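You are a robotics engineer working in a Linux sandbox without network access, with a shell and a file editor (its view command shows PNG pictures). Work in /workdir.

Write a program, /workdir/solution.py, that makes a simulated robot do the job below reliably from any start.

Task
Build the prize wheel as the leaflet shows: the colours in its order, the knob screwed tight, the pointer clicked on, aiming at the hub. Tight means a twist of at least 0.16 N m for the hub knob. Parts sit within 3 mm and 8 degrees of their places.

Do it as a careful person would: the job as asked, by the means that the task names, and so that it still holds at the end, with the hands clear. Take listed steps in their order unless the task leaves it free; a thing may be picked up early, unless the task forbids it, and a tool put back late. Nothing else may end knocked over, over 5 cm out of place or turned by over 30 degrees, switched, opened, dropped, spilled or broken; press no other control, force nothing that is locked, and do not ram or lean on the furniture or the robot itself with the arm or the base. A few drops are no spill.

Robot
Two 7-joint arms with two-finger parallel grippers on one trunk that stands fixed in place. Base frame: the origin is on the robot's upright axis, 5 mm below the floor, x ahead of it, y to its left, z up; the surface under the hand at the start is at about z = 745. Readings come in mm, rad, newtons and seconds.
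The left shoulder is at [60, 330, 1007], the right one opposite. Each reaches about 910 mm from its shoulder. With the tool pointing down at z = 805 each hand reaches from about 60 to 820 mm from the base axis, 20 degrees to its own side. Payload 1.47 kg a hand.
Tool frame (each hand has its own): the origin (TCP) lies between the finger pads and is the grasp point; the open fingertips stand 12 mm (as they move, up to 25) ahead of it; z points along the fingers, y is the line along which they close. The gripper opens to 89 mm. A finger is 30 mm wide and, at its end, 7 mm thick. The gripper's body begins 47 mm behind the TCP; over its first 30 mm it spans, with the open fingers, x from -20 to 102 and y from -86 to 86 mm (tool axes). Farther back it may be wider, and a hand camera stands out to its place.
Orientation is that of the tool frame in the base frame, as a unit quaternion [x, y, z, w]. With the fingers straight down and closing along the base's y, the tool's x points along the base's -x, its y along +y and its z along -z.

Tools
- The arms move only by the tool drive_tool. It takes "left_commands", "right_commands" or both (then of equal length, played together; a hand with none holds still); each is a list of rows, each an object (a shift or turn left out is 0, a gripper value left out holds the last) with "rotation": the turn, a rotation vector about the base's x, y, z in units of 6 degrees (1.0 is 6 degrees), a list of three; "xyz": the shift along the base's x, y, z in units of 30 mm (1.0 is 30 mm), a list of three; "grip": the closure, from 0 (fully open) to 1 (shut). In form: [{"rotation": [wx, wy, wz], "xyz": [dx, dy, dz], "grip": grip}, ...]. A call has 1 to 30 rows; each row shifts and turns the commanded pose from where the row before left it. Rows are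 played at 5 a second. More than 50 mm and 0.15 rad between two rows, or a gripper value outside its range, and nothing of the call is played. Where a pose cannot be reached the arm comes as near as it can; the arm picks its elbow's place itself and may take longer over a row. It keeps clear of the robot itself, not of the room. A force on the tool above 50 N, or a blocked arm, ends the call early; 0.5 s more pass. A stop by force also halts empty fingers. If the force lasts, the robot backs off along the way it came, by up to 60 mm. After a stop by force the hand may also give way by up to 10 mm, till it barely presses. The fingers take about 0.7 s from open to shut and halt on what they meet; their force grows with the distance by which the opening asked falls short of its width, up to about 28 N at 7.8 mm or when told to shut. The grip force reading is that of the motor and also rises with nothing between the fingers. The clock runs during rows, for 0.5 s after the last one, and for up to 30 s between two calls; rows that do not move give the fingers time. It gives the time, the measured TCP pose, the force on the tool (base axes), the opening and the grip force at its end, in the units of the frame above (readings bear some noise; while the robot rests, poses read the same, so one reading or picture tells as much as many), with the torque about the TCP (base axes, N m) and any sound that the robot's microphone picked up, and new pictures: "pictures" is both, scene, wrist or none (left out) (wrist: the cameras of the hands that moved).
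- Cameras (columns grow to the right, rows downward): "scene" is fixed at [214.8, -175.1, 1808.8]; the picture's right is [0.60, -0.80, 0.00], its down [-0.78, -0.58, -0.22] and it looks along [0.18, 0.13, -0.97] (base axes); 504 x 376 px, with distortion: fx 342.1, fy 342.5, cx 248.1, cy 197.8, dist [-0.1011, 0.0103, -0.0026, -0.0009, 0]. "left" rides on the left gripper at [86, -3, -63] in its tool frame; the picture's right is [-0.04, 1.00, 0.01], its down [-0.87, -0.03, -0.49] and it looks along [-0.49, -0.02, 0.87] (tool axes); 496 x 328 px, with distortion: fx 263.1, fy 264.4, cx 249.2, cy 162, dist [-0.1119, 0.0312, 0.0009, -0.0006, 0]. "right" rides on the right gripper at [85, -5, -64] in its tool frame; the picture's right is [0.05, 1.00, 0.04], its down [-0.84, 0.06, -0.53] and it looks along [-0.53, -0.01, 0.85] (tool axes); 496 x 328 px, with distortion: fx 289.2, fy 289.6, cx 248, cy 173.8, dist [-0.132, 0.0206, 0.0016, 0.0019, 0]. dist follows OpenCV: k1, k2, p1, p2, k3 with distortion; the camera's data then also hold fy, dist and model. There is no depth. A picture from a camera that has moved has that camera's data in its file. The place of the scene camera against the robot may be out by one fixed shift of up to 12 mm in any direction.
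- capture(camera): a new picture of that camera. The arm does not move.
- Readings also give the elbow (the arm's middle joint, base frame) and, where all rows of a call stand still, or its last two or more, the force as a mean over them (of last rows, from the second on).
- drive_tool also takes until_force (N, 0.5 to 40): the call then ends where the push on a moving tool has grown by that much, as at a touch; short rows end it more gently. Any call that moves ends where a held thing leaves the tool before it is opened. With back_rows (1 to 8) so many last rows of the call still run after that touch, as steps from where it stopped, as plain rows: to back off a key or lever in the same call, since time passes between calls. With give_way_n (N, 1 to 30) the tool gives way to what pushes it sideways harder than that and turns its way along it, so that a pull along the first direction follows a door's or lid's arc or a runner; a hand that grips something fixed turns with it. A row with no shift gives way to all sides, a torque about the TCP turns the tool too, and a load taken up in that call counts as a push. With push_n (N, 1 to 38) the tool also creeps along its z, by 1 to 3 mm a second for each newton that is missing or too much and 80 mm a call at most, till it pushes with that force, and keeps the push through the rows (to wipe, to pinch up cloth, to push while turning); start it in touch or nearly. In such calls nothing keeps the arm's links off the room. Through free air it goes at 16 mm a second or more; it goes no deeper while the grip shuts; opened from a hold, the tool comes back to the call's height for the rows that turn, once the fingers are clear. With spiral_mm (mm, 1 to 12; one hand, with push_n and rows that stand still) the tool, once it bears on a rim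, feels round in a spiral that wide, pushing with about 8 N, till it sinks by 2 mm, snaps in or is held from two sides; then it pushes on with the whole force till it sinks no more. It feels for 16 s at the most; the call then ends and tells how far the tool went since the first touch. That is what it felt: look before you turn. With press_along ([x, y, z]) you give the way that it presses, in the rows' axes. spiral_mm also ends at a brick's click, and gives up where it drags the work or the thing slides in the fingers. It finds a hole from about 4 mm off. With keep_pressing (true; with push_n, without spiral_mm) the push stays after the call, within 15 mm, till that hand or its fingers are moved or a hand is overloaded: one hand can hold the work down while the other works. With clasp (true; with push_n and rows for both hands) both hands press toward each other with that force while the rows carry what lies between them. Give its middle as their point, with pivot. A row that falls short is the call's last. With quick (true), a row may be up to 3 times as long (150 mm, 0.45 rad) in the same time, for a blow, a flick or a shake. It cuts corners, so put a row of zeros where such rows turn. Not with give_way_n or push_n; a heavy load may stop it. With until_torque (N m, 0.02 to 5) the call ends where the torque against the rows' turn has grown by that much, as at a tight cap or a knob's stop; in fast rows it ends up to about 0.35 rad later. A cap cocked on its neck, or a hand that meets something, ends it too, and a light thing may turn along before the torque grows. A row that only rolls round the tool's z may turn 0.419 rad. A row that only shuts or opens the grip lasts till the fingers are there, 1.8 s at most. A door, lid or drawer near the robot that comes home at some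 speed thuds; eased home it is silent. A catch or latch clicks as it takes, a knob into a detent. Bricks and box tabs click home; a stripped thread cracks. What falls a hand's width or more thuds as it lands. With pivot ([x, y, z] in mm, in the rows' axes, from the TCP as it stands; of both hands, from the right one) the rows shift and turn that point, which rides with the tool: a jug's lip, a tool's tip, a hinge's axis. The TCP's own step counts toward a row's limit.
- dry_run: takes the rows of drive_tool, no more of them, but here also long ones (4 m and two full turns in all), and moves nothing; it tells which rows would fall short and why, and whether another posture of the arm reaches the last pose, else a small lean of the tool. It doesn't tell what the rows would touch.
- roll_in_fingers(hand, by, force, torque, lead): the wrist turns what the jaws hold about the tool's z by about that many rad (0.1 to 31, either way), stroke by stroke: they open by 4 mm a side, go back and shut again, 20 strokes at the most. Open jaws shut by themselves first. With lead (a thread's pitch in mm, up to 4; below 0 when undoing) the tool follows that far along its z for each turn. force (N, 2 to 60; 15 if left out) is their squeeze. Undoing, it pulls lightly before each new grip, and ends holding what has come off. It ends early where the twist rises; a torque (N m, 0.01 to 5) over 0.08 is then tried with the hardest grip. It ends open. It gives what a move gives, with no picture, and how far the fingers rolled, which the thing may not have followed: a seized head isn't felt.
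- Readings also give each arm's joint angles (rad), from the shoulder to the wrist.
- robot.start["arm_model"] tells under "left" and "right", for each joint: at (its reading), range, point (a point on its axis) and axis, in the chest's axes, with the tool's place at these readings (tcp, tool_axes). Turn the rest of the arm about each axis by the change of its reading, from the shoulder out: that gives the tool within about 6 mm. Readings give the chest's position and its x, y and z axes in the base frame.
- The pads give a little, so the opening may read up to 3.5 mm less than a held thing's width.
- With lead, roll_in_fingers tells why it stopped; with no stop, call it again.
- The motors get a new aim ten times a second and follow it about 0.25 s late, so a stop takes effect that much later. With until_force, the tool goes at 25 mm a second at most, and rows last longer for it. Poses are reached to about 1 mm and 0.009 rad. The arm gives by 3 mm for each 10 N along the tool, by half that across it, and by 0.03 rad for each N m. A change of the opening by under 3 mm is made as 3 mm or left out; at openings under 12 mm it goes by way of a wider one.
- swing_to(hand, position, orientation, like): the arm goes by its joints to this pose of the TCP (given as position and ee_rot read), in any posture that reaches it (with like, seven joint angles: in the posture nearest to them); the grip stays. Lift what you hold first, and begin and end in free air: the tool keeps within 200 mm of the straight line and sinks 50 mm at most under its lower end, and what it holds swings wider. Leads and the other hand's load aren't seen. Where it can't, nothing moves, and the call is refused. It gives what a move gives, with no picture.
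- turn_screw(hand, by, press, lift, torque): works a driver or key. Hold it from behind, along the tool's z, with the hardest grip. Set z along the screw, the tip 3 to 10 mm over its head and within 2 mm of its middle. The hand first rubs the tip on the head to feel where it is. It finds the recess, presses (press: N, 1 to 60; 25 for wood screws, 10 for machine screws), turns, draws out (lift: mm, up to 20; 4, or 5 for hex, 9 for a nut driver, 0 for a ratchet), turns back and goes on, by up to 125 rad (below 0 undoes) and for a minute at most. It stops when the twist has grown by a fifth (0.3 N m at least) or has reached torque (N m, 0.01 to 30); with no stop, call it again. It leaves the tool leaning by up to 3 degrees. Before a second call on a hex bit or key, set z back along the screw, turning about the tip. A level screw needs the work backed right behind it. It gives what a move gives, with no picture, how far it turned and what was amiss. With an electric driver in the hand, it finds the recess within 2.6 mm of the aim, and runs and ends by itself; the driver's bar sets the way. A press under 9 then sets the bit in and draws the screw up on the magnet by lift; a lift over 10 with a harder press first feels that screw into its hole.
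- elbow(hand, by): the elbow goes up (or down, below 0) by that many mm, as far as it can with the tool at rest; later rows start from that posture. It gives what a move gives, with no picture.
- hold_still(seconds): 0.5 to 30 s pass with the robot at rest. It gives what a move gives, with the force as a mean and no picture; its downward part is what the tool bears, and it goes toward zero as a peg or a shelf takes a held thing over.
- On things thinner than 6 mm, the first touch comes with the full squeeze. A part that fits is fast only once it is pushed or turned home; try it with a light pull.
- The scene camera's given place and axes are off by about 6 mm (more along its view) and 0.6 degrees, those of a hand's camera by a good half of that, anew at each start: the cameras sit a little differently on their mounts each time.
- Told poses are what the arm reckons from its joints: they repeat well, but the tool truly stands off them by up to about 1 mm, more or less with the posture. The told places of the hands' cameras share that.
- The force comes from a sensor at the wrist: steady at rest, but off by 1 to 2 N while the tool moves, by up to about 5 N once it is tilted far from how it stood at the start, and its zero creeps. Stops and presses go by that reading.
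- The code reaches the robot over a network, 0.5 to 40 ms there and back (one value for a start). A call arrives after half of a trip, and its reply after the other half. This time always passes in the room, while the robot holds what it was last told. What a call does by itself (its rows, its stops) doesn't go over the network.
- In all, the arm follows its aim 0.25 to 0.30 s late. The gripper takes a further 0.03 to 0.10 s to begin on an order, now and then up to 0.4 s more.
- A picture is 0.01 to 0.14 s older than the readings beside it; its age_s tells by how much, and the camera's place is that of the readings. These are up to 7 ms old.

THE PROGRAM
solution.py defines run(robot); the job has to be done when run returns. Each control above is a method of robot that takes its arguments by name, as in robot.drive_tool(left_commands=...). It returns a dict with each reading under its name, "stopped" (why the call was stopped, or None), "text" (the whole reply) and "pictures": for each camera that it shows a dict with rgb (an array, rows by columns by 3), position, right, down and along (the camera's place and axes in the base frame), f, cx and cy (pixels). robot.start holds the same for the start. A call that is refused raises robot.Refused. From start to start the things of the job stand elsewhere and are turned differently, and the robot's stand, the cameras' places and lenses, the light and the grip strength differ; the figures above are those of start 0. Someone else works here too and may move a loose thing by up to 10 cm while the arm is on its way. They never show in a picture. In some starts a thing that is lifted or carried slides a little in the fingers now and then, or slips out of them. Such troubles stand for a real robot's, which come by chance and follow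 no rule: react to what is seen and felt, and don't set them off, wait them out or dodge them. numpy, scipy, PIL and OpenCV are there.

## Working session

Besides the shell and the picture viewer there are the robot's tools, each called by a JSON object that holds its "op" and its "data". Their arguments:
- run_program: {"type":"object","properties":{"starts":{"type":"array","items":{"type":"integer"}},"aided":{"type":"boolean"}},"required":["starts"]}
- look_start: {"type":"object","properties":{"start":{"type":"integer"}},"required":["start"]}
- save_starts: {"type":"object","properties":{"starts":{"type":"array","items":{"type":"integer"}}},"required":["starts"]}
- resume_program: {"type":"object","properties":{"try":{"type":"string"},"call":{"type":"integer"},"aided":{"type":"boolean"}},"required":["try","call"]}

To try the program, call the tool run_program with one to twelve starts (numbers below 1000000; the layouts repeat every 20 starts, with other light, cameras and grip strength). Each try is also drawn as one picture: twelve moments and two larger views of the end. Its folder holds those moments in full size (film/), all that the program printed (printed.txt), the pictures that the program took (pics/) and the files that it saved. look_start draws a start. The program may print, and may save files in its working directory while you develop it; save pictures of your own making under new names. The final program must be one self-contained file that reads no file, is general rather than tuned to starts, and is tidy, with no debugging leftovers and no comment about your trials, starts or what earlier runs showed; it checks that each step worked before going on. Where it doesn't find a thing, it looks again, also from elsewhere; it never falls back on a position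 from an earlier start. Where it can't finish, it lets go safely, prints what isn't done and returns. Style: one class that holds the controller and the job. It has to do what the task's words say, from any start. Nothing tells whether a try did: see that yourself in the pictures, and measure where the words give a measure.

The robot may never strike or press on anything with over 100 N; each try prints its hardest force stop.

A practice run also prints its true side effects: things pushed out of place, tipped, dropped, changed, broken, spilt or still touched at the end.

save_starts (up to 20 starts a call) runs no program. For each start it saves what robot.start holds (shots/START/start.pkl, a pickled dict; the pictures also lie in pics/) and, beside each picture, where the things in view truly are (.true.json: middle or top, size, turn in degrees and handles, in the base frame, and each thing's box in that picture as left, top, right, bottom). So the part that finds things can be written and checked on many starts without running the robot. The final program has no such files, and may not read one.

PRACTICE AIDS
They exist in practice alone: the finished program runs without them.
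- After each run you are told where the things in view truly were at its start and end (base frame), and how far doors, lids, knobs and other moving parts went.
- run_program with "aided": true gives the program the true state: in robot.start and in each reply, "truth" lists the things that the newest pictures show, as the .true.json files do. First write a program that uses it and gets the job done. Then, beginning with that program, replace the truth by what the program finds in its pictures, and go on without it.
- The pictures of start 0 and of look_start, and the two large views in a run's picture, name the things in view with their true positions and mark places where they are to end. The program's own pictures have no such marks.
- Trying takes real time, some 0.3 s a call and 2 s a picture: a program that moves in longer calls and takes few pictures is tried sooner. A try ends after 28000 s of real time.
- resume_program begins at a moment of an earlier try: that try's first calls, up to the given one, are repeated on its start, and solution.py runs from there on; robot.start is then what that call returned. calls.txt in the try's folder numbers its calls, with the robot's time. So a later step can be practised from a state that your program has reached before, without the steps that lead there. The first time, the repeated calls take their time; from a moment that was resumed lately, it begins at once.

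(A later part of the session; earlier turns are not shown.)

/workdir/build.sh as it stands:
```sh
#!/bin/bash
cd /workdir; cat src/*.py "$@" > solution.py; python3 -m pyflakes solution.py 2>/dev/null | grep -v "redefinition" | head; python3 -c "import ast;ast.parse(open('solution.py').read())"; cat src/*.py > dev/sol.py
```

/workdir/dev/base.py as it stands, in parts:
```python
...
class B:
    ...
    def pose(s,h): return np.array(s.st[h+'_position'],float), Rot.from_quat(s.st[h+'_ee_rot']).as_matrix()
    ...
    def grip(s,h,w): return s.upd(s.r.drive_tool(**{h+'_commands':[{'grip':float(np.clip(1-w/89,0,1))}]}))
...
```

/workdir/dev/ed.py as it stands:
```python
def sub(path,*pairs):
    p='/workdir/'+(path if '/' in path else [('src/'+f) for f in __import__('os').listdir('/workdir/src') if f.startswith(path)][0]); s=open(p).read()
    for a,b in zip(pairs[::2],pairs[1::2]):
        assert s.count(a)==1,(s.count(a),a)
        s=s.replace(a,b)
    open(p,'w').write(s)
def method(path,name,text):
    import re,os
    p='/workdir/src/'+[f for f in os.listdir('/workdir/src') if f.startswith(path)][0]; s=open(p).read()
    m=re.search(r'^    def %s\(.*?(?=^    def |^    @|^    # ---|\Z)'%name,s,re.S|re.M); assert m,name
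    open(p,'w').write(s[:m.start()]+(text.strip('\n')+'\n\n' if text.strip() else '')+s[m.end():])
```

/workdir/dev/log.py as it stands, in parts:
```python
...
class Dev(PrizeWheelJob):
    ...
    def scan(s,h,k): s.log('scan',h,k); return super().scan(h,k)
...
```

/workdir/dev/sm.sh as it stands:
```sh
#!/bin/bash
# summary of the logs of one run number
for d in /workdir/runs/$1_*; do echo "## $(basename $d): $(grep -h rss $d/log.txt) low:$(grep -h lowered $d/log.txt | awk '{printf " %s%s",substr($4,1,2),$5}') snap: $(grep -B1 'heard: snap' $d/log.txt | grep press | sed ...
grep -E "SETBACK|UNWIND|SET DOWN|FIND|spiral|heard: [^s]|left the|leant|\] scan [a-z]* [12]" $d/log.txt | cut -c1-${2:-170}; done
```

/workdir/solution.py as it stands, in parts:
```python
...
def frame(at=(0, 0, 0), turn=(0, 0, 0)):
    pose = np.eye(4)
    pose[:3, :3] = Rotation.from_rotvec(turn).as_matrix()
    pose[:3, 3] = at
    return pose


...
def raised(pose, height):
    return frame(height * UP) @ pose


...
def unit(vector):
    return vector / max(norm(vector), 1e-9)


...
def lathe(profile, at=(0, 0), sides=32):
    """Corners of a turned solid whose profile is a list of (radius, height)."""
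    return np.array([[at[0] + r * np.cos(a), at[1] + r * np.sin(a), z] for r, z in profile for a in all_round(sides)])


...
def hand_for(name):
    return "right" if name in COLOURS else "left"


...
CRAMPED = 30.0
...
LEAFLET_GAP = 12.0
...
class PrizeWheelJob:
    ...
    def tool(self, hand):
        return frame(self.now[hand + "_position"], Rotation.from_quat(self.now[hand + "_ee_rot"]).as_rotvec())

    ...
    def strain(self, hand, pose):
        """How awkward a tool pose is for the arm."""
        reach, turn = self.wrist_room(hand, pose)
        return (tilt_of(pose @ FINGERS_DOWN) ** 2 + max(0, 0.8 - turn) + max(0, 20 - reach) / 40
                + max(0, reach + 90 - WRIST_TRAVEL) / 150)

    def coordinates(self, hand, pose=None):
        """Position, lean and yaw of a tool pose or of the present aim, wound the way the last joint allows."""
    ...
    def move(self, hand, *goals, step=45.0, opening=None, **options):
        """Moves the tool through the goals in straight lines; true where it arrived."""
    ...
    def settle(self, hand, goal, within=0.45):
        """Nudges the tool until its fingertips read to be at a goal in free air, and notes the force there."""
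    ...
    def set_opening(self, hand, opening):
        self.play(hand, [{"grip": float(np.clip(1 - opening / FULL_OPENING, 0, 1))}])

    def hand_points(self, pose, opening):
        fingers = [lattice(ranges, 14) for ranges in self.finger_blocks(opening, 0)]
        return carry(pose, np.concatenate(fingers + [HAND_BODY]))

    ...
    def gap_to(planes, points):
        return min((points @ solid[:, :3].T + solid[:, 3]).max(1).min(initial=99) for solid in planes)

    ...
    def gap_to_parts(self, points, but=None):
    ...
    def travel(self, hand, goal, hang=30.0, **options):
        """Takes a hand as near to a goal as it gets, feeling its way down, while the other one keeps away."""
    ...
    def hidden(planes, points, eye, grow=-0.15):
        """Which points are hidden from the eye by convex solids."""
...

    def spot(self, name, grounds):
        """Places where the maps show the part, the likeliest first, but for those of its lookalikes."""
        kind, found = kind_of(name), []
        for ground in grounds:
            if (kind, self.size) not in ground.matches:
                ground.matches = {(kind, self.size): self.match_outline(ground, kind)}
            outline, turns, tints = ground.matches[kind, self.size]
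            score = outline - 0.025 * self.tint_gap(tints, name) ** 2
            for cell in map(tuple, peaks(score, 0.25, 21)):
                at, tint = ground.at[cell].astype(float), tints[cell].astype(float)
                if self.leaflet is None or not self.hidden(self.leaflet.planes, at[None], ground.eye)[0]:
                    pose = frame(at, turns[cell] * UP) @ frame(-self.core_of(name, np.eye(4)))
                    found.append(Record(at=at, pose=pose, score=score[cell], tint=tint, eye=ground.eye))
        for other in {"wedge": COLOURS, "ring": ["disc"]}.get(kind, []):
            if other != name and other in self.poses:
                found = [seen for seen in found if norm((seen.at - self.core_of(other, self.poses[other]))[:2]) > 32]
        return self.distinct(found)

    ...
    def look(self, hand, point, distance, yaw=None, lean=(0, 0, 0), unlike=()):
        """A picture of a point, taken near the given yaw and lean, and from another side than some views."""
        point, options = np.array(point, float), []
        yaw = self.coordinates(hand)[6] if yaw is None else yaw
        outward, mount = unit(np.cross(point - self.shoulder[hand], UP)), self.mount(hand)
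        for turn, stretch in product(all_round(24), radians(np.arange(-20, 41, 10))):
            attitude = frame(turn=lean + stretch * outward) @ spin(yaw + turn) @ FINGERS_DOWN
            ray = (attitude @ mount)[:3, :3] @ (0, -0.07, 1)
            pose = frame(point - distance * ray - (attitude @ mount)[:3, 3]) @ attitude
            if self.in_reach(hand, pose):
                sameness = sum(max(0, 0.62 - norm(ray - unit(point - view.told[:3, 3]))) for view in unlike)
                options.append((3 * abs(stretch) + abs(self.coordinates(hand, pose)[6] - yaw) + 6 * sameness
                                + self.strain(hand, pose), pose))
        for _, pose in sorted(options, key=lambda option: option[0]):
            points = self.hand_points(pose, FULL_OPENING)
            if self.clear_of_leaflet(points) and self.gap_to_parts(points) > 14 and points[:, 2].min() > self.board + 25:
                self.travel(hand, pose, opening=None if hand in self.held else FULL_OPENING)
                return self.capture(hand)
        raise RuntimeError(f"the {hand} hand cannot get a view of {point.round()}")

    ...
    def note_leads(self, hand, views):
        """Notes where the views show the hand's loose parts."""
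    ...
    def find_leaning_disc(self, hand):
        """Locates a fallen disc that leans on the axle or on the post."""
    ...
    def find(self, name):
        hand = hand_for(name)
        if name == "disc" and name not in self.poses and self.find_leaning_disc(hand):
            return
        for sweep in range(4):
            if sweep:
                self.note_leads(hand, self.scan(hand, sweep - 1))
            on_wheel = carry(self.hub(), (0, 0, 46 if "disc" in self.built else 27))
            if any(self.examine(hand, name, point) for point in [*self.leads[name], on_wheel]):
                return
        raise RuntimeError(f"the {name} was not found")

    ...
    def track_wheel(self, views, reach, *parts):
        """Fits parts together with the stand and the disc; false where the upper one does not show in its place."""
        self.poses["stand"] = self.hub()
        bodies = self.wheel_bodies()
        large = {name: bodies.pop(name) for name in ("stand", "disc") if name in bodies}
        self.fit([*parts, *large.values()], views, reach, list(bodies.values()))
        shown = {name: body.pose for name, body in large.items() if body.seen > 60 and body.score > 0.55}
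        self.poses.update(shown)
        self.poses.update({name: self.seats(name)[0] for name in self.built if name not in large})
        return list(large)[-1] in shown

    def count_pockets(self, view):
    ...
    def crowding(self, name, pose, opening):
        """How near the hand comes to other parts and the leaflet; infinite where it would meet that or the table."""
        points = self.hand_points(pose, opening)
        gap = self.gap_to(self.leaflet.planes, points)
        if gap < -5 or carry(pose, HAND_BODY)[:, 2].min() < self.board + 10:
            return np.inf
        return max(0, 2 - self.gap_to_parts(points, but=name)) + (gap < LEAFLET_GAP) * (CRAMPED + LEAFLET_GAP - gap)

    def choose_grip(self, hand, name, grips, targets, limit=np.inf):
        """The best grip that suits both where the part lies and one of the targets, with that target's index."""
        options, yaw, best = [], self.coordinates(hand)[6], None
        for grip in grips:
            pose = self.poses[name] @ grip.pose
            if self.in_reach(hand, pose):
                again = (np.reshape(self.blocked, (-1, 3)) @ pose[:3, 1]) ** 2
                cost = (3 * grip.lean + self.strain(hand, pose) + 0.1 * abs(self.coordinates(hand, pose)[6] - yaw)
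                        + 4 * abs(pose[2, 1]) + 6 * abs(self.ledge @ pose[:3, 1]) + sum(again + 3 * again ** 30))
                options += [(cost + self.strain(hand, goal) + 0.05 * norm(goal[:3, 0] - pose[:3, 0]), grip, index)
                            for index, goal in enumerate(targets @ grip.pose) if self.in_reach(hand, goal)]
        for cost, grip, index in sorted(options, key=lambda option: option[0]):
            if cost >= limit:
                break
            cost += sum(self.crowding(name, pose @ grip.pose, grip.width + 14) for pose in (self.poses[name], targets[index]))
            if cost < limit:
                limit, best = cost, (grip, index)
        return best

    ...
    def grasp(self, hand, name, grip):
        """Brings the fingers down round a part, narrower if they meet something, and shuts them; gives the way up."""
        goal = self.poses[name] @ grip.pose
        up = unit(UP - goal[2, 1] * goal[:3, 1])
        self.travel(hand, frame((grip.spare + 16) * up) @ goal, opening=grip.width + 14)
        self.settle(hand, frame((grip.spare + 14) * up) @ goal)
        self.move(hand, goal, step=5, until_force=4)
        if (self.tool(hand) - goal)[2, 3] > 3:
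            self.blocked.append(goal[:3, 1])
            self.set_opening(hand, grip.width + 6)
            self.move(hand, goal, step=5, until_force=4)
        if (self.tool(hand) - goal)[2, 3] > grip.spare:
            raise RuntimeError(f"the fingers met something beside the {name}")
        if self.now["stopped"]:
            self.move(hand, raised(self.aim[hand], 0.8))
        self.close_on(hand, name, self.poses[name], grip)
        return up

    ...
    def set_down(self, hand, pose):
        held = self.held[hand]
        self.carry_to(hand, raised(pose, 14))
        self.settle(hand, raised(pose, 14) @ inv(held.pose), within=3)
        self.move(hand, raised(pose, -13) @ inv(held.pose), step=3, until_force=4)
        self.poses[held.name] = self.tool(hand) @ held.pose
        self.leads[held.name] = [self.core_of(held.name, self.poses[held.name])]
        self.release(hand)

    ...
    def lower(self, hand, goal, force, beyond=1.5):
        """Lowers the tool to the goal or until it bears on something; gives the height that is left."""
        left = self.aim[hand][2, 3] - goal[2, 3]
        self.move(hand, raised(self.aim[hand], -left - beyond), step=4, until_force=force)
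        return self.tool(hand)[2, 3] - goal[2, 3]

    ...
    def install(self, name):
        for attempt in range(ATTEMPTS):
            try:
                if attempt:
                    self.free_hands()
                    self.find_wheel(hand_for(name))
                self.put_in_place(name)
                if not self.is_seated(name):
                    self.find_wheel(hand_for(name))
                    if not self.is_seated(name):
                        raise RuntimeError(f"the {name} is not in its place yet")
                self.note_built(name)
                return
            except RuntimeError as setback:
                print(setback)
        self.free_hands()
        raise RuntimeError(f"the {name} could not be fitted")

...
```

```bash
cd /workdir && cp -r src tmp/src_v25 && ./py - <<'EOF'
from ed import *
sub('50', '''                sameness = sum(max(0, 0.62 - norm(ray - unit(point - view.told[:3, 3]))) for view in unlike)
                options.append((3 * abs(stretch) + abs(self.coordinates(hand, pose)[6] - yaw) + 6 * sameness
                                + self.strain(hand, pose), pose))
''', '''                sameness = sum(max(0, 0.62 - norm(ray - unit(point - view.told[:3, 3]))) for view in unlike)
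                covered = self.behind_leaflet(point + lathe([(15, 0)], sides=8), point - distance * ray).mean()
                options.append((3 * abs(stretch) + abs(self.coordinates(hand, pose)[6] - yaw) + 6 * sameness
                                + 30 * covered + self.strain(hand, pose), pose))
''')
sub('40', '''                if self.leaflet is None or not self.hidden(self.leaflet.planes, at[None], ground.eye)[0]:
''', '''                if not self.behind_leaflet(at[None], ground.eye).any():
''', '''    def spot(self, name, grounds):
''', '''    def behind_leaflet(self, points, eye):
        return self.hidden(self.leaflet.planes if self.leaflet else [], points, eye)

    def spot(self, name, grounds):
''')
sub('50', '''        hand = hand_for(name)
        if name == "disc" and name not in self.poses and self.find_leaning_disc(hand):
            return
        for sweep in range(4):
            if sweep:
                self.note_leads(hand, self.scan(hand, sweep - 1))
''', '''        hand, fallen_disc = hand_for(name), name == "disc" and name not in self.poses
        for sweep in range(4):
            if sweep:
                self.note_leads(hand, self.scan(hand, sweep - 1))
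            if fallen_disc and self.find_leaning_disc(hand):
                return
''')
sub('60', '''        shown = {name: body.pose for name, body in large.items() if body.seen > 60 and body.score > 0.55}
''', '''        in_view = [name for name, body in large.items() if body.seen > 60]
        shown = {name: large[name].pose for name in in_view if large[name].score > 0.55}
''', '''        return list(large)[-1] in shown
''', '''        return any(name in shown for name in in_view[-1:])
''', '''false where the upper one does not show in its place''', '''false where the upper one in view is not in its place''',
'''        """How near the hand comes to other parts and the leaflet; infinite where it would meet that or the table."""
        points = self.hand_points(pose, opening)
        gap = self.gap_to(self.leaflet.planes, points)
''', '''        """How near the hand comes to other parts and the leaflet; infinite where it would meet that or the table."""
        points = self.hand_points(pose, opening)
        gap, room = self.gap_to(self.leaflet.planes, points), self.gap_to_parts(points, but=name)
''', '''        return max(0, 2 - self.gap_to_parts(points, but=name)) + (gap < LEAFLET_GAP) * (CRAMPED + LEAFLET_GAP - gap)
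''', '''        return max(0, 2 - room) + max(0, LEAFLET_GAP - gap) + CRAMPED * (room < -1.5 or gap < LEAFLET_GAP)
''', '''                again = (np.reshape(self.blocked, (-1, 3)) @ pose[:3, 1]) ** 2
''', '''                _, y, z = (np.reshape(self.blocked, (-1, 3, 3)) * pose[:3, :3]).sum(1).T ** 2
                like_blocked = sum(y + 3 * y ** 30 * (1 + z ** 30))
''', '''+ sum(again + 3 * again ** 30))''', '''+ like_blocked)''',
'''        self.travel(hand, frame((grip.spare + 16) * up) @ goal, opening=grip.width + 14)
        self.settle(hand, frame((grip.spare + 14) * up) @ goal)
        self.move(hand, goal, step=5, until_force=4)
        if (self.tool(hand) - goal)[2, 3] > 3:
            self.blocked.append(goal[:3, 1])
            self.set_opening(hand, grip.width + 6)
            self.move(hand, goal, step=5, until_force=4)
''', '''        self.blocked.append(goal[:3, :3])
        self.travel(hand, frame((grip.spare + 16) * up) @ goal, opening=grip.width + 14)
        self.settle(hand, frame((grip.spare + 14) * up) @ goal)
        self.move(hand, goal, step=3, until_force=4)
        if (self.tool(hand) - goal)[2, 3] < 3:
            self.blocked.pop()
        else:
            self.set_opening(hand, grip.width + 6)
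            self.move(hand, goal, step=3, until_force=4)
''', '''raised(pose, -13) @ inv(held.pose), step=3,''', '''raised(pose, -13) @ inv(held.pose), step=2,''',
'''-left - beyond), step=4,''', '''-left - beyond), step=2.5,''',
'''            except RuntimeError as setback:''', '''            except (RuntimeError, self.robot.Refused) as setback:''')
EOF
./build.sh dev/log.py && python -c "import ast;ast.parse(open('solution.py').read())" && echo ok
```

```text
ok
```

{"op": "run_program", "data": {"starts": [65,73,74,75,76,77,78,79], "aided": true}}

```text
start 65: the program ran to its end; ended at 805 s after 403 calls; force stops 0; side effects: none; picture: runs/026_start65/film.png
truly, at the start (base frame, mm): wheel stand middle [462.0, 47.0, 791.0], turned -100.0 degrees; bearing ring middle [705.0, 223.0, 750.0], turned -133.0 degrees; wheel disc middle [400.0, 274.0, 770.0], turned -94.0 degrees; purple prize wedge middle [301.0, -97.0, 767.0], turned -132.0 degrees; red prize wedge middle [517.0, -122.0, 767.0], turned 178.0 degrees; blue prize wedge middle [303.0, -271.0, 767.0], turned -57.0 degrees; orange prize wedge middle [555.0, -323.0, 766.0], turned 169.0 degrees; green prize wedge middle [422.0, -302.0, 767.0], turned 38.0 degrees; yellow prize wedge middle [421.0, -172.0, 767.0], turned -38.0 degrees; hub knob middle [565.0, 337.0, 765.0], turned 67.0 degrees; wheel pointer middle [632.0, 238.0, 750.0], turned 100.0 degrees; wheel parts board middle [445.0, 37.0, 749.0], turned -97.0 degrees
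truly, at the end (base frame, mm): wheel stand middle [463.0, 47.0, 791.0], turned -101.0 degrees; wheel disc middle [437.0, 52.0, 800.0], turned -101.0 degrees; purple prize wedge middle [488.0, 42.0, 802.0], turned -101.0 degrees; red prize wedge middle [453.0, 3.0, 802.0], turned -161.0 degrees; blue prize wedge middle [403.0, 13.0, 802.0], turned 139.0 degrees; orange prize wedge middle [386.0, 63.0, 802.0], turned 79.0 degrees; green prize wedge middle [420.0, 101.0, 802.0], turned 19.0 degrees; yellow prize wedge middle [471.0, 91.0, 802.0], turned -41.0 degrees; hub knob middle [436.0, 52.0, 827.0], turned 144.0 degrees; wheel pointer middle [535.0, 33.0, 809.0], turned -101.0 degrees
the wheel is built: purple, red, blue, orange, green, yellow

start 73: the program ran to its end; ended at 795 s after 407 calls; force stops 0; side effects: none; picture: runs/026_start73/film.png
truly, at the start (base frame, mm): wheel stand middle [526.0, 9.0, 786.0], turned -106.0 degrees; bearing ring middle [671.0, 345.0, 754.0], turned -79.0 degrees; wheel disc middle [469.0, 300.0, 764.0], turned -160.0 degrees; purple prize wedge middle [602.0, -183.0, 762.0], turned 138.0 degrees; yellow prize wedge middle [298.0, -250.0, 758.0], turned 176.0 degrees; blue prize wedge middle [318.0, -80.0, 757.0], turned -143.0 degrees; orange prize wedge middle [635.0, -321.0, 757.0], turned 1.0 degrees; green prize wedge middle [484.0, -174.0, 762.0], turned -82.0 degrees; red prize wedge middle [449.0, -272.0, 762.0], turned -85.0 degrees; hub knob middle [735.0, 277.0, 749.0], turned 21.0 degrees; wheel pointer middle [663.0, 190.0, 757.0], turned 60.0 degrees; wheel parts board middle [511.0, 33.0, 743.0], turned -99.0 degrees
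truly, at the end (base frame, mm): wheel stand middle [527.0, 9.0, 786.0], turned -107.0 degrees; wheel disc middle [500.0, 17.0, 795.0], turned -167.0 degrees; purple prize wedge middle [552.0, 1.0, 798.0], turned -107.0 degrees; yellow prize wedge middle [512.0, -36.0, 798.0], turned -167.0 degrees; blue prize wedge middle [460.0, -20.0, 798.0], turned 132.0 degrees; orange prize wedge middle [448.0, 33.0, 798.0], turned 73.0 degrees; green prize wedge middle [488.0, 71.0, 798.0], turned 13.0 degrees; red prize wedge middle [541.0, 54.0, 798.0], turned -47.0 degrees; hub knob middle [500.0, 17.0, 824.0], turned 88.0 degrees; wheel pointer middle [601.0, -13.0, 805.0], turned -106.0 degrees
the left hand was held up (stopped in row 4 (left hand): the held thing left the tool; the commanded pose is now the measured one)
the left hand was held up (stopped in row 4 (left hand): the held thing left the tool; the commanded pose is now the measured one)
the wheel is built: purple, yellow, blue, orange, green, red

start 74: the program ran to its end; ended at 736 s after 387 calls; force stops 0; side effects: none; picture: runs/026_start74/film.png
truly, at the start (base frame, mm): wheel stand middle [488.0, -32.0, 786.0], turned -90.0 degrees; bearing ring middle [612.0, 214.0, 755.0], turned -35.0 degrees; wheel disc middle [381.0, 227.0, 765.0], turned 52.0 degrees; purple prize wedge middle [459.0, -336.0, 762.0], turned -179.0 degrees; red prize wedge middle [485.0, -205.0, 762.0], turned -114.0 degrees; yellow prize wedge middle [337.0, -426.0, 753.0], turned -27.0 degrees; orange prize wedge middle [631.0, -347.0, 760.0], turned 8.0 degrees; green prize wedge middle [581.0, -171.0, 762.0], turned 118.0 degrees; blue prize wedge middle [293.0, -256.0, 757.0], turned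 -25.0 degrees; hub knob middle [568.0, 251.0, 760.0], turned -49.0 degrees; wheel pointer middle [583.0, 115.0, 758.0], turned 149.0 degrees; wheel parts board middle [476.0, -37.0, 744.0], turned -91.0 degrees; wheel leaflet middle [778.0, -31.0, 867.0], turned -87.0 degrees
truly, at the end (base frame, mm): wheel stand middle [488.0, -31.0, 786.0], turned -91.0 degrees; wheel disc middle [462.0, -31.0, 795.0], turned 29.0 degrees; purple prize wedge middle [514.0, -31.0, 797.0], turned -91.0 degrees; red prize wedge middle [487.0, -77.0, 797.0], turned -151.0 degrees; yellow prize wedge middle [435.0, -76.0, 797.0], turned 149.0 degrees; orange prize wedge middle [409.0, -31.0, 797.0], turned 89.0 degrees; green prize wedge middle [436.0, 15.0, 797.0], turned 29.0 degrees; blue prize wedge middle [488.0, 14.0, 797.0], turned -31.0 degrees; hub knob middle [461.0, -31.0, 823.0], turned -7.0 degrees; wheel pointer middle [563.0, -33.0, 804.0], turned -90.0 degrees; green staff t-shirt middle [743.0, 534.0, 780.0], its own corners (two of the hem, then the upper outer ends) [[807.0, 426.0, 741.0], [624.0, 551.0, 741.0], [630.0, 534.0, 758.0], [796.0, 536.0, 740.0]], the middle of its top edge [671.0, 591.0, 751.0], 14% lying open
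the wheel is built: purple, red, yellow, orange, green, blue

start 75: the program ran to its end; ended at 747 s after 375 calls; force stops 0; side effects: none; picture: runs/026_start75/film.png
truly, at the start (base frame, mm): wheel stand middle [478.0, 166.0, 789.0], turned -76.0 degrees; bearing ring middle [447.0, 557.0, 748.0], turned -137.0 degrees; wheel disc middle [337.0, 326.0, 768.0], turned -113.0 degrees; red prize wedge middle [612.0, -38.0, 765.0], turned -69.0 degrees; yellow prize wedge middle [463.0, -36.0, 765.0], turned -2.0 degrees; purple prize wedge middle [412.0, -164.0, 765.0], turned 150.0 degrees; orange prize wedge middle [655.0, -120.0, 765.0], turned -116.0 degrees; green prize wedge middle [551.0, -203.0, 762.0], turned 45.0 degrees; blue prize wedge middle [366.0, -5.0, 765.0], turned 28.0 degrees; hub knob middle [586.0, 455.0, 753.0], turned -7.0 degrees; wheel pointer middle [539.0, 281.0, 761.0], turned 30.0 degrees; wheel parts board middle [471.0, 159.0, 747.0], turned -78.0 degrees; wheel leaflet middle [753.0, 183.0, 866.0], turned -80.0 degrees
truly, at the end (base frame, mm): wheel stand middle [479.0, 166.0, 789.0], turned -76.0 degrees; wheel disc middle [453.0, 160.0, 797.0], turned -136.0 degrees; red prize wedge middle [504.0, 173.0, 800.0], turned -75.0 degrees; yellow prize wedge middle [489.0, 122.0, 800.0], turned -136.0 degrees; purple prize wedge middle [439.0, 110.0, 800.0], turned 164.0 degrees; orange prize wedge middle [402.0, 147.0, 800.0], turned 104.0 degrees; green prize wedge middle [416.0, 197.0, 800.0], turned 45.0 degrees; blue prize wedge middle [467.0, 210.0, 800.0], turned -15.0 degrees; hub knob middle [453.0, 159.0, 825.0], turned 5.0 degrees; wheel pointer middle [550.0, 184.0, 806.0],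 turned -77.0 degrees; wheel parts board middle [471.0, 159.0, 747.0], turned -78.0 degrees
the wheel is built: red, yellow, purple, orange, green, blue

start 76: the program ran to its end; ended at 852 s after 410 calls; force stops 0; side effects: none; picture: runs/026_start76/film.png
truly, at the start (base frame, mm): wheel stand middle [573.0, 52.0, 789.0], turned -62.0 degrees; bearing ring middle [619.0, 463.0, 746.0], turned -111.0 degrees; wheel disc middle [404.0, 336.0, 767.0], turned -4.0 degrees; red prize wedge middle [574.0, -121.0, 764.0], turned -108.0 degrees; purple prize wedge middle [676.0, -96.0, 764.0], turned -64.0 degrees; blue prize wedge middle [753.0, -243.0, 764.0], turned 111.0 degrees; orange prize wedge middle [591.0, -234.0, 764.0], turned 7.0 degrees; green prize wedge middle [487.0, -285.0, 764.0], turned -52.0 degrees; yellow prize wedge middle [471.0, -155.0, 764.0], turned -156.0 degrees; hub knob middle [692.0, 394.0, 751.0], turned -155.0 degrees; wheel pointer middle [647.0, 205.0, 759.0], turned 165.0 degrees; wheel parts board middle [568.0, 55.0, 744.0], turned -80.0 degrees
truly, at the end (base frame, mm): wheel stand middle [574.0, 52.0, 789.0], turned -62.0 degrees; wheel disc middle [548.0, 38.0, 799.0], turned -2.0 degrees; red prize wedge middle [598.0, 64.0, 801.0], turned -63.0 degrees; purple prize wedge middle [596.0, 8.0, 801.0], turned -123.0 degrees; blue prize wedge middle [546.0, -18.0, 801.0], turned 178.0 degrees; orange prize wedge middle [498.0, 12.0, 801.0], turned 118.0 degrees; green prize wedge middle [500.0, 69.0, 801.0], turned 58.0 degrees; yellow prize wedge middle [550.0, 95.0, 801.0], turned -2.0 degrees; hub knob middle [548.0, 38.0, 829.0], turned -172.0 degrees; wheel pointer middle [644.0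, 89.0, 809.0], turned -63.0 degrees
the wheel is built: red, purple, blue, orange, green, yellow

start 77: the program ran to its end; ended at 835 s after 415 calls; force stops 0; side effects: none; picture: runs/026_start77/film.png
truly, at the start (base frame, mm): wheel stand middle [403.0, 7.0, 783.0], turned -66.0 degrees; bearing ring middle [524.0, 212.0, 754.0], turned 126.0 degrees; wheel disc middle [340.0, 268.0, 763.0], turned -51.0 degrees; red prize wedge middle [669.0, -238.0, 751.0], turned 176.0 degrees; purple prize wedge middle [458.0, -173.0, 761.0], turned -94.0 degrees; blue prize wedge middle [363.0, -219.0, 761.0], turned -81.0 degrees; orange prize wedge middle [624.0, -364.0, 751.0], turned 119.0 degrees; green prize wedge middle [507.0, -331.0, 761.0], turned 55.0 degrees; yellow prize wedge middle [326.0, -305.0, 761.0], turned -152.0 degrees; hub knob middle [553.0, 345.0, 758.0], turned -154.0 degrees; wheel pointer middle [607.0, 149.0, 744.0], turned 98.0 degrees; wheel parts board middle [447.0, 6.0, 743.0], turned -86.0 degrees
truly, at the end (base frame, mm): wheel stand middle [403.0, 7.0, 783.0], turned -66.0 degrees; wheel disc middle [380.0, -3.0, 792.0], turned -66.0 degrees; red prize wedge middle [426.0, 17.0, 794.0], turned -66.0 degrees; purple prize wedge middle [421.0, -33.0, 794.0], turned -126.0 degrees; blue prize wedge middle [375.0, -53.0, 794.0], turned 174.0 degrees; orange prize wedge middle [334.0, -24.0, 794.0], turned 114.0 degrees; green prize wedge middle [339.0, 26.0, 794.0], turned 54.0 degrees; yellow prize wedge middle [385.0, 46.0, 794.0], turned -6.0 degrees; hub knob middle [380.0, -3.0, 818.0], turned -56.0 degrees; wheel pointer middle [468.0, 36.0, 800.0], turned -67.0 degrees; green staff t-shirt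 middle [659.0, 608.0, 779.0], its own corners (two of the hem, then the upper outer ends) [[733.0, 506.0, 740.0], [539.0, 614.0, 740.0], [546.0, 597.0, 757.0], [712.0, 614.0, 739.0]], the middle of its top edge [582.0, 657.0, 749.0], 14% lying open
the wheel is built: red, purple, blue, orange, green, yellow

start 78: the program ran to its end; ended at 856 s after 438 calls; force stops 0; side effects: none; picture: runs/026_start78/film.png
truly, at the start (base frame, mm): wheel stand middle [502.0, 93.0, 786.0], turned -98.0 degrees; bearing ring middle [583.0, 416.0, 753.0], turned 9.0 degrees; wheel disc middle [394.0, 311.0, 766.0], turned -139.0 degrees; purple prize wedge middle [353.0, -227.0, 763.0], turned 6.0 degrees; red prize wedge middle [650.0, -223.0, 754.0], turned 179.0 degrees; blue prize wedge middle [460.0, -323.0, 754.0], turned 3.0 degrees; orange prize wedge middle [502.0, -83.0, 763.0], turned 168.0 degrees; green prize wedge middle [288.0, -102.0, 759.0], turned 94.0 degrees; yellow prize wedge middle [535.0, -201.0, 763.0], turned -139.0 degrees; hub knob middle [648.0, 311.0, 751.0], turned 54.0 degrees; wheel pointer middle [573.0, 222.0, 759.0], turned -179.0 degrees; wheel parts board middle [461.0, 72.0, 745.0], turned -91.0 degrees; wheel leaflet middle [756.0, 62.0, 871.0], turned -93.0 degrees
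truly, at the end (base frame, mm): wheel stand middle [503.0, 93.0, 786.0], turned -99.0 degrees; wheel disc middle [476.0, 97.0, 795.0], turned -158.0 degrees; purple prize wedge middle [527.0, 91.0, 797.0], turned -98.0 degrees; red prize wedge middle [496.0, 49.0, 797.0], turned -158.0 degrees; blue prize wedge middle [445.0, 56.0, 797.0], turned 142.0 degrees; orange prize wedge middle [426.0, 104.0, 797.0], turned 82.0 degrees; green prize wedge middle [457.0, 145.0, 797.0], turned 22.0 degrees; yellow prize wedge middle [508.0, 137.0, 797.0], turned -38.0 degrees; hub knob middle [476.0, 98.0, 822.0], turned -37.0 degrees; wheel pointer middle [574.0, 82.0, 804.0], turned -97.0 degrees
the fingers shut to 0.0 mm, which is not the knob
the wheel is built: purple, red, blue, orange, green, yellow

start 79: the program ran to its end; ended at 823 s after 414 calls; force stops 0; side effects: none; picture: runs/026_start79/film.png
truly, at the start (base frame, mm): wheel stand middle [587.0, 35.0, 780.0], turned -105.0 degrees; bearing ring middle [710.0, 344.0, 747.0], turned 114.0 degrees; wheel disc middle [496.0, 251.0, 758.0], turned 27.0 degrees; blue prize wedge middle [490.0, -284.0, 755.0], turned 153.0 degrees; purple prize wedge middle [534.0, -184.0, 755.0], turned -122.0 degrees; yellow prize wedge middle [413.0, -327.0, 755.0], turned -81.0 degrees; orange prize wedge middle [637.0, -294.0, 755.0], turned 123.0 degrees; green prize wedge middle [421.0, -226.0, 755.0], turned -15.0 degrees; red prize wedge middle [721.0, -275.0, 746.0], turned 61.0 degrees; hub knob middle [763.0, 229.0, 743.0], turned -160.0 degrees; wheel pointer middle [689.0, 170.0, 750.0], turned -39.0 degrees; wheel parts board middle [551.0, 9.0, 736.0], turned -95.0 degrees
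truly, at the end (base frame, mm): wheel stand middle [587.0, 35.0, 780.0], turned -105.0 degrees; wheel disc middle [560.0, 43.0, 789.0], turned 14.0 degrees; blue prize wedge middle [613.0, 28.0, 791.0], turned -105.0 degrees; purple prize wedge middle [574.0, -10.0, 791.0], turned -165.0 degrees; yellow prize wedge middle [522.0, 6.0, 791.0], turned 134.0 degrees; orange prize wedge middle [509.0, 58.0, 791.0], turned 75.0 degrees; green prize wedge middle [547.0, 96.0, 791.0], turned 15.0 degrees; red prize wedge middle [599.0, 81.0, 791.0], turned -46.0 degrees; hub knob middle [560.0, 43.0, 818.0], turned 107.0 degrees; wheel pointer middle [661.0, 15.0, 798.0], turned -105.0 degrees
the fingers shut to 0.0 mm, which is not the knob
the wheel is built: blue, purple, yellow, orange, green, red
```

```bash
cd /workdir && dev/sm.sh 026 190; grep -n -B6 -A14 "SETBACK" runs/026_start73/log.txt | cut -c1-200 | head -60
```

```text
## 026_start65: [403 805] rss 227 cpu 69 low: ri1.2 di0.2 kn8.9 pu0.0 re0.2 bl0.1 or0.4 gr0.0 ye-0.2 po10.1 po1.9 snap: -1.9, 4.3, 19.0]  [-100.0, -101.0] [-101.0, -101.0]
[161 427] UNWIND right [3.007, -0.738, -2.063, 1.649, -0.698, 1.185, -1.84] [0.12, -0.476, -0.365, 2.297, -0.171, 1.302, -1.557]
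[353 715] SET DOWN right [438.  186.3 754.2]
[379 767]     drive_tool left {'push_n': 6, 'spiral_mm': 3, 'press_along': [-0.0, -0.0, -1.0]} [543.9, 31.6, 828.9] F [-0.4, 0.2, 0.2] M -0.01 w 17.8 ['the left tool went since the first tou
## 026_start73: [407 796] rss 226 cpu 67 low: ri45.1 ri0.2 di-0.2 kn7.3 pu0.3 ye0.1 bl0.3 or0.3 gr0.2 re0.3 po10.7 po1.8 snap: -5.5, 2.9, 29.9]  [-106.0, -166.0] [-106.0, -166.0]
[70 124]     drive_tool left {} [642.0, 288.1, 876.8] F [-0.3, -0.2, -0.2] M 0.01 w 0.0 ['stopped in row 4 (left hand): the held thing left the tool; the commanded pose is now the measured o
[70 126] SETBACK the left hand was held up (stopped in row 4 (left hand): the held thing left the tool; the commanded pose is now the measured one)
[74 135] FIND WHEEL left
[89 160]     drive_tool left {} [673.3, 332.2, 877.2] F [-0.4, -0.6, -0.1] M 0.0 w 0.0 ['stopped in row 4 (left hand): the held thing left the tool; the commanded pose is now the measured on
[89 162] SETBACK the left hand was held up (stopped in row 4 (left hand): the held thing left the tool; the commanded pose is now the measured one)
[93 171] FIND WHEEL left
[116 208]     drive_tool left {'push_n': 6, 'spiral_mm': 3, 'press_along': [-0.0, -0.0, -1.0]} [498.9, 16.2, 792.3] F [-0.4, -0.3, 0.1] M 0.01 w 34.8 ['the left tool went since the first tou
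[146 261] UNWIND left [2.883, -0.567, -2.093, 1.822, -0.557, 1.084, 0.457] [0.201, -0.492, -0.431, 2.314, -0.209, 1.286, -1.522]
[378 755]     drive_tool left {'push_n': 6, 'spiral_mm': 3, 'press_along': [-0.0, -0.0, -1.0]} [612.7, -15.5, 826.8] F [-0.2, -1.1, 0.2] M 0.0 w 18.4 ['the left tool went since the first tou
## 026_start74: [387 736] rss 227 cpu 63 low: ri1.1 di-0.1 kn10.4 pu0.0 re0.0 ye0.1 or0.4 gr0.2 bl2.8 bl0.1 po10.8 po1.6 snap: -5.6, 4.9, 23.4]  [-90.0, 30.0] [-90.0, 30.0]
[358 699]     drive_tool left {'push_n': 6, 'spiral_mm': 3, 'press_along': [-0.0, -0.0, -1.0]} [574.1, -31.3, 824.7] F [0.1, 0.9, 1.2] M 0.01 w 18.1 ['the left tool went since the first touc
## 026_start75: [375 747] rss 226 cpu 61 low: ri1.1 di0.2 kn10.5 kn8.2 re-0.3 ye0.3 pu-0.0 or0.5 gr0.3 bl-0.6 po10.2 po1.3 snap: -4.5, 1.4, 20.0]  [-76.0, -135.0] [-76.0, -136.0]
[136 239]     drive_tool left {'push_n': 6, 'spiral_mm': 3, 'press_along': [-0.0, -0.0, -1.0]} [452.8, 159.0, 850.6] F [-0.4, -0.3, 0.3] M 0.02 w 29.7 ['the left tool went since the first to
[225 524] UNWIND right [3.06, -0.764, -1.951, 1.728, -0.756, 1.192, -1.042] [-0.227, -0.442, -0.079, 2.309, -0.038, 1.276, -1.682]
[348 710]     drive_tool left {'push_n': 6, 'spiral_mm': 3, 'press_along': [-0.0, -0.0, -1.0]} [560.6, 186.2, 826.1] F [-0.5, -0.8, 1.1] M 0.01 w 17.7 ['the left tool went since the first to
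## 026_start76: [410 852] rss 232 cpu 72 low: ri1.3 di0.2 kn10.7 re0.4 pu0.3 bl0.0 or0.5 gr0.4 ye0.4 po11.2 po0.8 snap: -5.8, 2.5, 21.2]  [-62.0, -2.0] [-62.0, -2.0]
[195 519] UNWIND right [3.06, -1.274, -1.628, 1.141, -1.274, 1.644, 0.764] [0.82, -0.773, -0.85, 2.285, -0.557, 1.449, -1.183]
[304 695] UNWIND right [3.025, -0.97, -1.819, 1.571, -0.953, 1.372, -1.794] [-0.098, -0.452, -0.182, 2.321, -0.087, 1.265, -1.632]
[384 812]     drive_tool left {'push_n': 6, 'spiral_mm': 3, 'press_along': [-0.0, -0.0, -1.0]} [653.6, 95.4, 826.8] F [0.4, -0.5, -0.6] M 0.0 w 19.1 ['the left tool went since the first touc
## 026_start77: [415 835] rss 227 cpu 73 low: ri1.1 di30.3 di0.2 kn9.6 re0.5 pu0.5 bl-0.2 or0.4 gr-0.0 ye-0.3 po10.6 po1.8 snap: -5.0, 3.3, 21.4]  [-66.0, -66.0] [-66.0, -66.0]
[99 166]     drive_tool left {'push_n': 6, 'spiral_mm': 3, 'press_along': [-0.0, -0.0, -1.0]} [379.8, -3.8, 813.0] F [-0.4, 0.6, 0.8] M 0.01 w 29.2 ['the left tool went since the first touch
[212 489] UNWIND right [3.061, -1.189, -1.621, 1.564, -1.007, 1.787, -0.009] [0.733, -0.703, -0.808, 2.288, -0.494, 1.405, -1.251]
[351 713] UNWIND left [2.929, -0.592, -2.309, 1.735, -0.864, 1.183, 2.719] [0.288, -0.515, -0.501, 2.318, -0.251, 1.292, -1.484]
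[366 749] SET DOWN right [375.8 131.6 747.6]
[390 801]     drive_tool left {'push_n': 6, 'spiral_mm': 3, 'press_along': [-0.0, -0.0, -1.0]} [478.5, 40.4, 820.7] F [0.0, -0.7, 0.5] M -0.01 w 17.0 ['the left tool went since the first tou
## 026_start78: [438 856] rss 228 cpu 67 low: ri1.2 di0.4 kn8.6 pu0.7 re-0.4 bl0.1 or0.7 gr0.4 ye0.1 po10.0 po1.5 snap: -4.4, 2.5, 26.3]  [-98.0, -158.0] [-98.0, -158.0]
[134 226] SETBACK the fingers shut to 0.0 mm, which is not the knob
[138 235] FIND WHEEL left
[154 270] SET DOWN left [494.6 231.9 749.2]
[404 805]     drive_tool left {'push_n': 6, 'spiral_mm': 3, 'press_along': [-0.0, -0.0, -1.0]} [583.2, 82.1, 823.8] F [0.8, -0.5, 1.4] M -0.02 w 17.6 ['the left tool went since the first tou
## 026_start79: [414 823] rss 228 cpu 71 low: ri0.9 di0.4 kn11.2 kn8.8 bl0.1 pu0.2 ye0.4 or-0.2 gr0.4 re0.3 po10.0 po1.1 snap: -5.5, 3.1, 19.6]  [-105.0, 15.0] [-105.0, 15.0]
[133 228] SETBACK the fingers shut to 0.0 mm, which is not the knob
[137 236] FIND WHEEL left
[155 268] SET DOWN left [585.3 177.9 741.6]
[183 314]     drive_tool left {'push_n': 6, 'spiral_mm': 3, 'press_along': [-0.0, -0.0, -1.0]} [559.5, 43.6, 845.0] F [0.2, -1.0, 0.1] M 0.0 w 29.6 ['the left tool went since the first touch
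[385 781]     drive_tool left {'push_n': 6, 'spiral_mm': 3, 'press_along': [-0.0, -0.0, -1.0]} [670.9, 12.6, 818.8] F [0.7, -0.8, 0.1] M 0.01 w 18.5 ['the left tool went since the first touc
15-[63 113] loose ring f2 0.84 tilt 0 [ 0.1 -0.5  1.   0.   0. ]
16-[63 113] take ring lean 0 yaw 117 w 34.7
17-[65 116]     drive_tool left {'until_force': 8} [671.1, 344.2, 795.9] F [-0.2, -0.3, -0.2] M 0.01 w 48.9 []
18-[67 120]     drive_tool left {'until_force': 4} [671.3, 344.3, 775.4] F [0.2, -0.3, -0.3] M 0.01 w 48.9 []
19-[69 123]     drive_tool left {'until_force': 8} [670.9, 344.5, 786.8] F [0.0, -0.4, -1.3] M 0.01 w 35.1 []
20-[70 124]     drive_tool left {} [642.0, 288.1, 876.8] F [-0.3, -0.2, -0.2] M 0.01 w 0.0 ['stopped in row 4 (left hand): the held thing left the tool; the commanded pose is now the measured one']
21:[70 126] SETBACK the left hand was held up (stopped in row 4 (left hand): the held thing left the tool; the commanded pose is now the measured one)
22-[72 126]     drive_tool right {'until_force': 15} [388.7, -440.2, 1086.2] F [0.1, 0.0, -0.4] M 0.01 w 88.8 []
23-[74 131]     drive_tool left {'until_force': 15} [641.7, 288.2, 947.0] F [0.0, -0.1, -0.4] M 0.0 w 11.9 []
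24-[74 135] FIND WHEEL left
25-[77 138] seat ring f3 d [ 1.   1.4 -0.1 -0.   0.  -0.7] | stand 0.78 n369 [ 0.1 -0.5  0.3  0.4  0. ]
26-[77 138] seat ring f4 d [ 0.1  0.1 -0.1 -0.   0.  -0. ] | stand 0.78 n369 [ 0.1 -0.4  0.3  0.4  0. ]
27-[79 142]     drive_tool left {'until_force': 8} [632.0, 289.6, 868.6] F [0.1, -0.4, -0.4] M 0.0 w 88.8 []
28-[82 146]     drive_tool left {'until_force': 8} [658.6, 354.9, 828.3] F [0.0, -0.5, -0.1] M 0.0 w 88.8 []
29-[83 148] loose ring f5 0.79 tilt 0 [ 0.2 -0.3  0.4  0.   0. ]
30-[83 148] take ring lean 0 yaw 155 w 34.7
31-[85 152]     drive_tool left {'until_force': 8} [684.3, 352.4, 794.4] F [-0.2, -0.3, -0.2] M 0.0 w 48.9 []
32-[86 156]     drive_tool left {'until_force': 4} [684.1, 352.6, 774.4] F [-0.1, -0.5, 0.0] M 0.01 w 48.9 []
33-[88 159]     drive_tool left {'until_force': 8} [684.3, 352.9, 786.2] F [0.0, -0.3, -1.3] M 0.01 w 34.8 []
34-[89 160]     drive_tool left {} [673.3, 332.2, 877.2] F [-0.4, -0.6, -0.1] M 0.0 w 0.0 ['stopped in row 4 (left hand): the held thing left the tool; the commanded pose is now the measured one']
35:[89 162] SETBACK the left hand was held up (stopped in row 4 (left hand): the held thing left the tool; the commanded pose is now the measured one)
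36-[91 163]     drive_tool right {'until_force': 15} [390.3, -440.1, 1088.6] F [0.4, -0.1, -0.2] M 0.03 w 88.8 []
37-[93 167]     drive_tool left {'until_force': 15} [673.2, 332.3, 947.5] F [0.1, -0.3, -0.2] M 0.0 w 11.9 []
38-[93 171] FIND WHEEL left
39-[96 175] seat ring f6 d [ 1.2 -0.9 -0.  -0.   0.  -1.1] | stand 0.79 n383 [0.4 0.1 0.3 0.  0. ]
40-[96 175] seat ring f7 d [ 0.1 -0.   0.  -0.   0.  -0. ] | stand 0.79 n383 [ 0.4 -0.   0.3  0.   0. ]
41-[98 178]     drive_tool left {'until_force': 8} [664.9, 327.1, 868.6] F [-0.2, -0.4, 0.0] M 0.01 w 88.8 []
42-[101 182]     drive_tool left {'until_force': 8} [674.6, 323.9, 827.7] F [-0.2, -0.5, -0.3] M 0.01 w 88.8 []
43-[102 185] loose ring f8 0.84 tilt 0 [ 0.  -0.4 -0.6  0.   0. ]
44-[102 185] take ring lean 0 yaw 231 w 34.7
45-[104 189]     drive_tool left {'until_force': 8} [684.0, 347.5, 793.6] F [-0.2, -0.3, -0.2] M 0.01 w 48.9 []
46-[105 193]     drive_tool left {'until_force': 4} [684.1, 347.5, 773.5] F [0.0, -0.3, -0.2] M 0.0 w 48.9 []
47-[107 196]     drive_tool left {'until_force': 8} [683.8, 347.3, 785.7] F [-0.1, 0.0, -1.5] M 0.01 w 34.8 []
48-[109 201] held ring f9 d [-0.2 -0.2 -0.3 -0.  -0.1  0.1] | ring 0.86 n74 [-0.4 -0.4 -0.1  0.   0.4] | stand 0.82 n449 [ 0.2 -0.1  0.3  0.1  0. ]
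49-[111 202] held ring f10 d [ 0.2  0.2 -0.2  0.  -0.  -0.2] | ring 0.82 n73 [-0.5 -1.1 -0.4  0.   0.4] | stand 0.82 n421 [ 0.4 -0.3  0.4  0.1  0. ]
```

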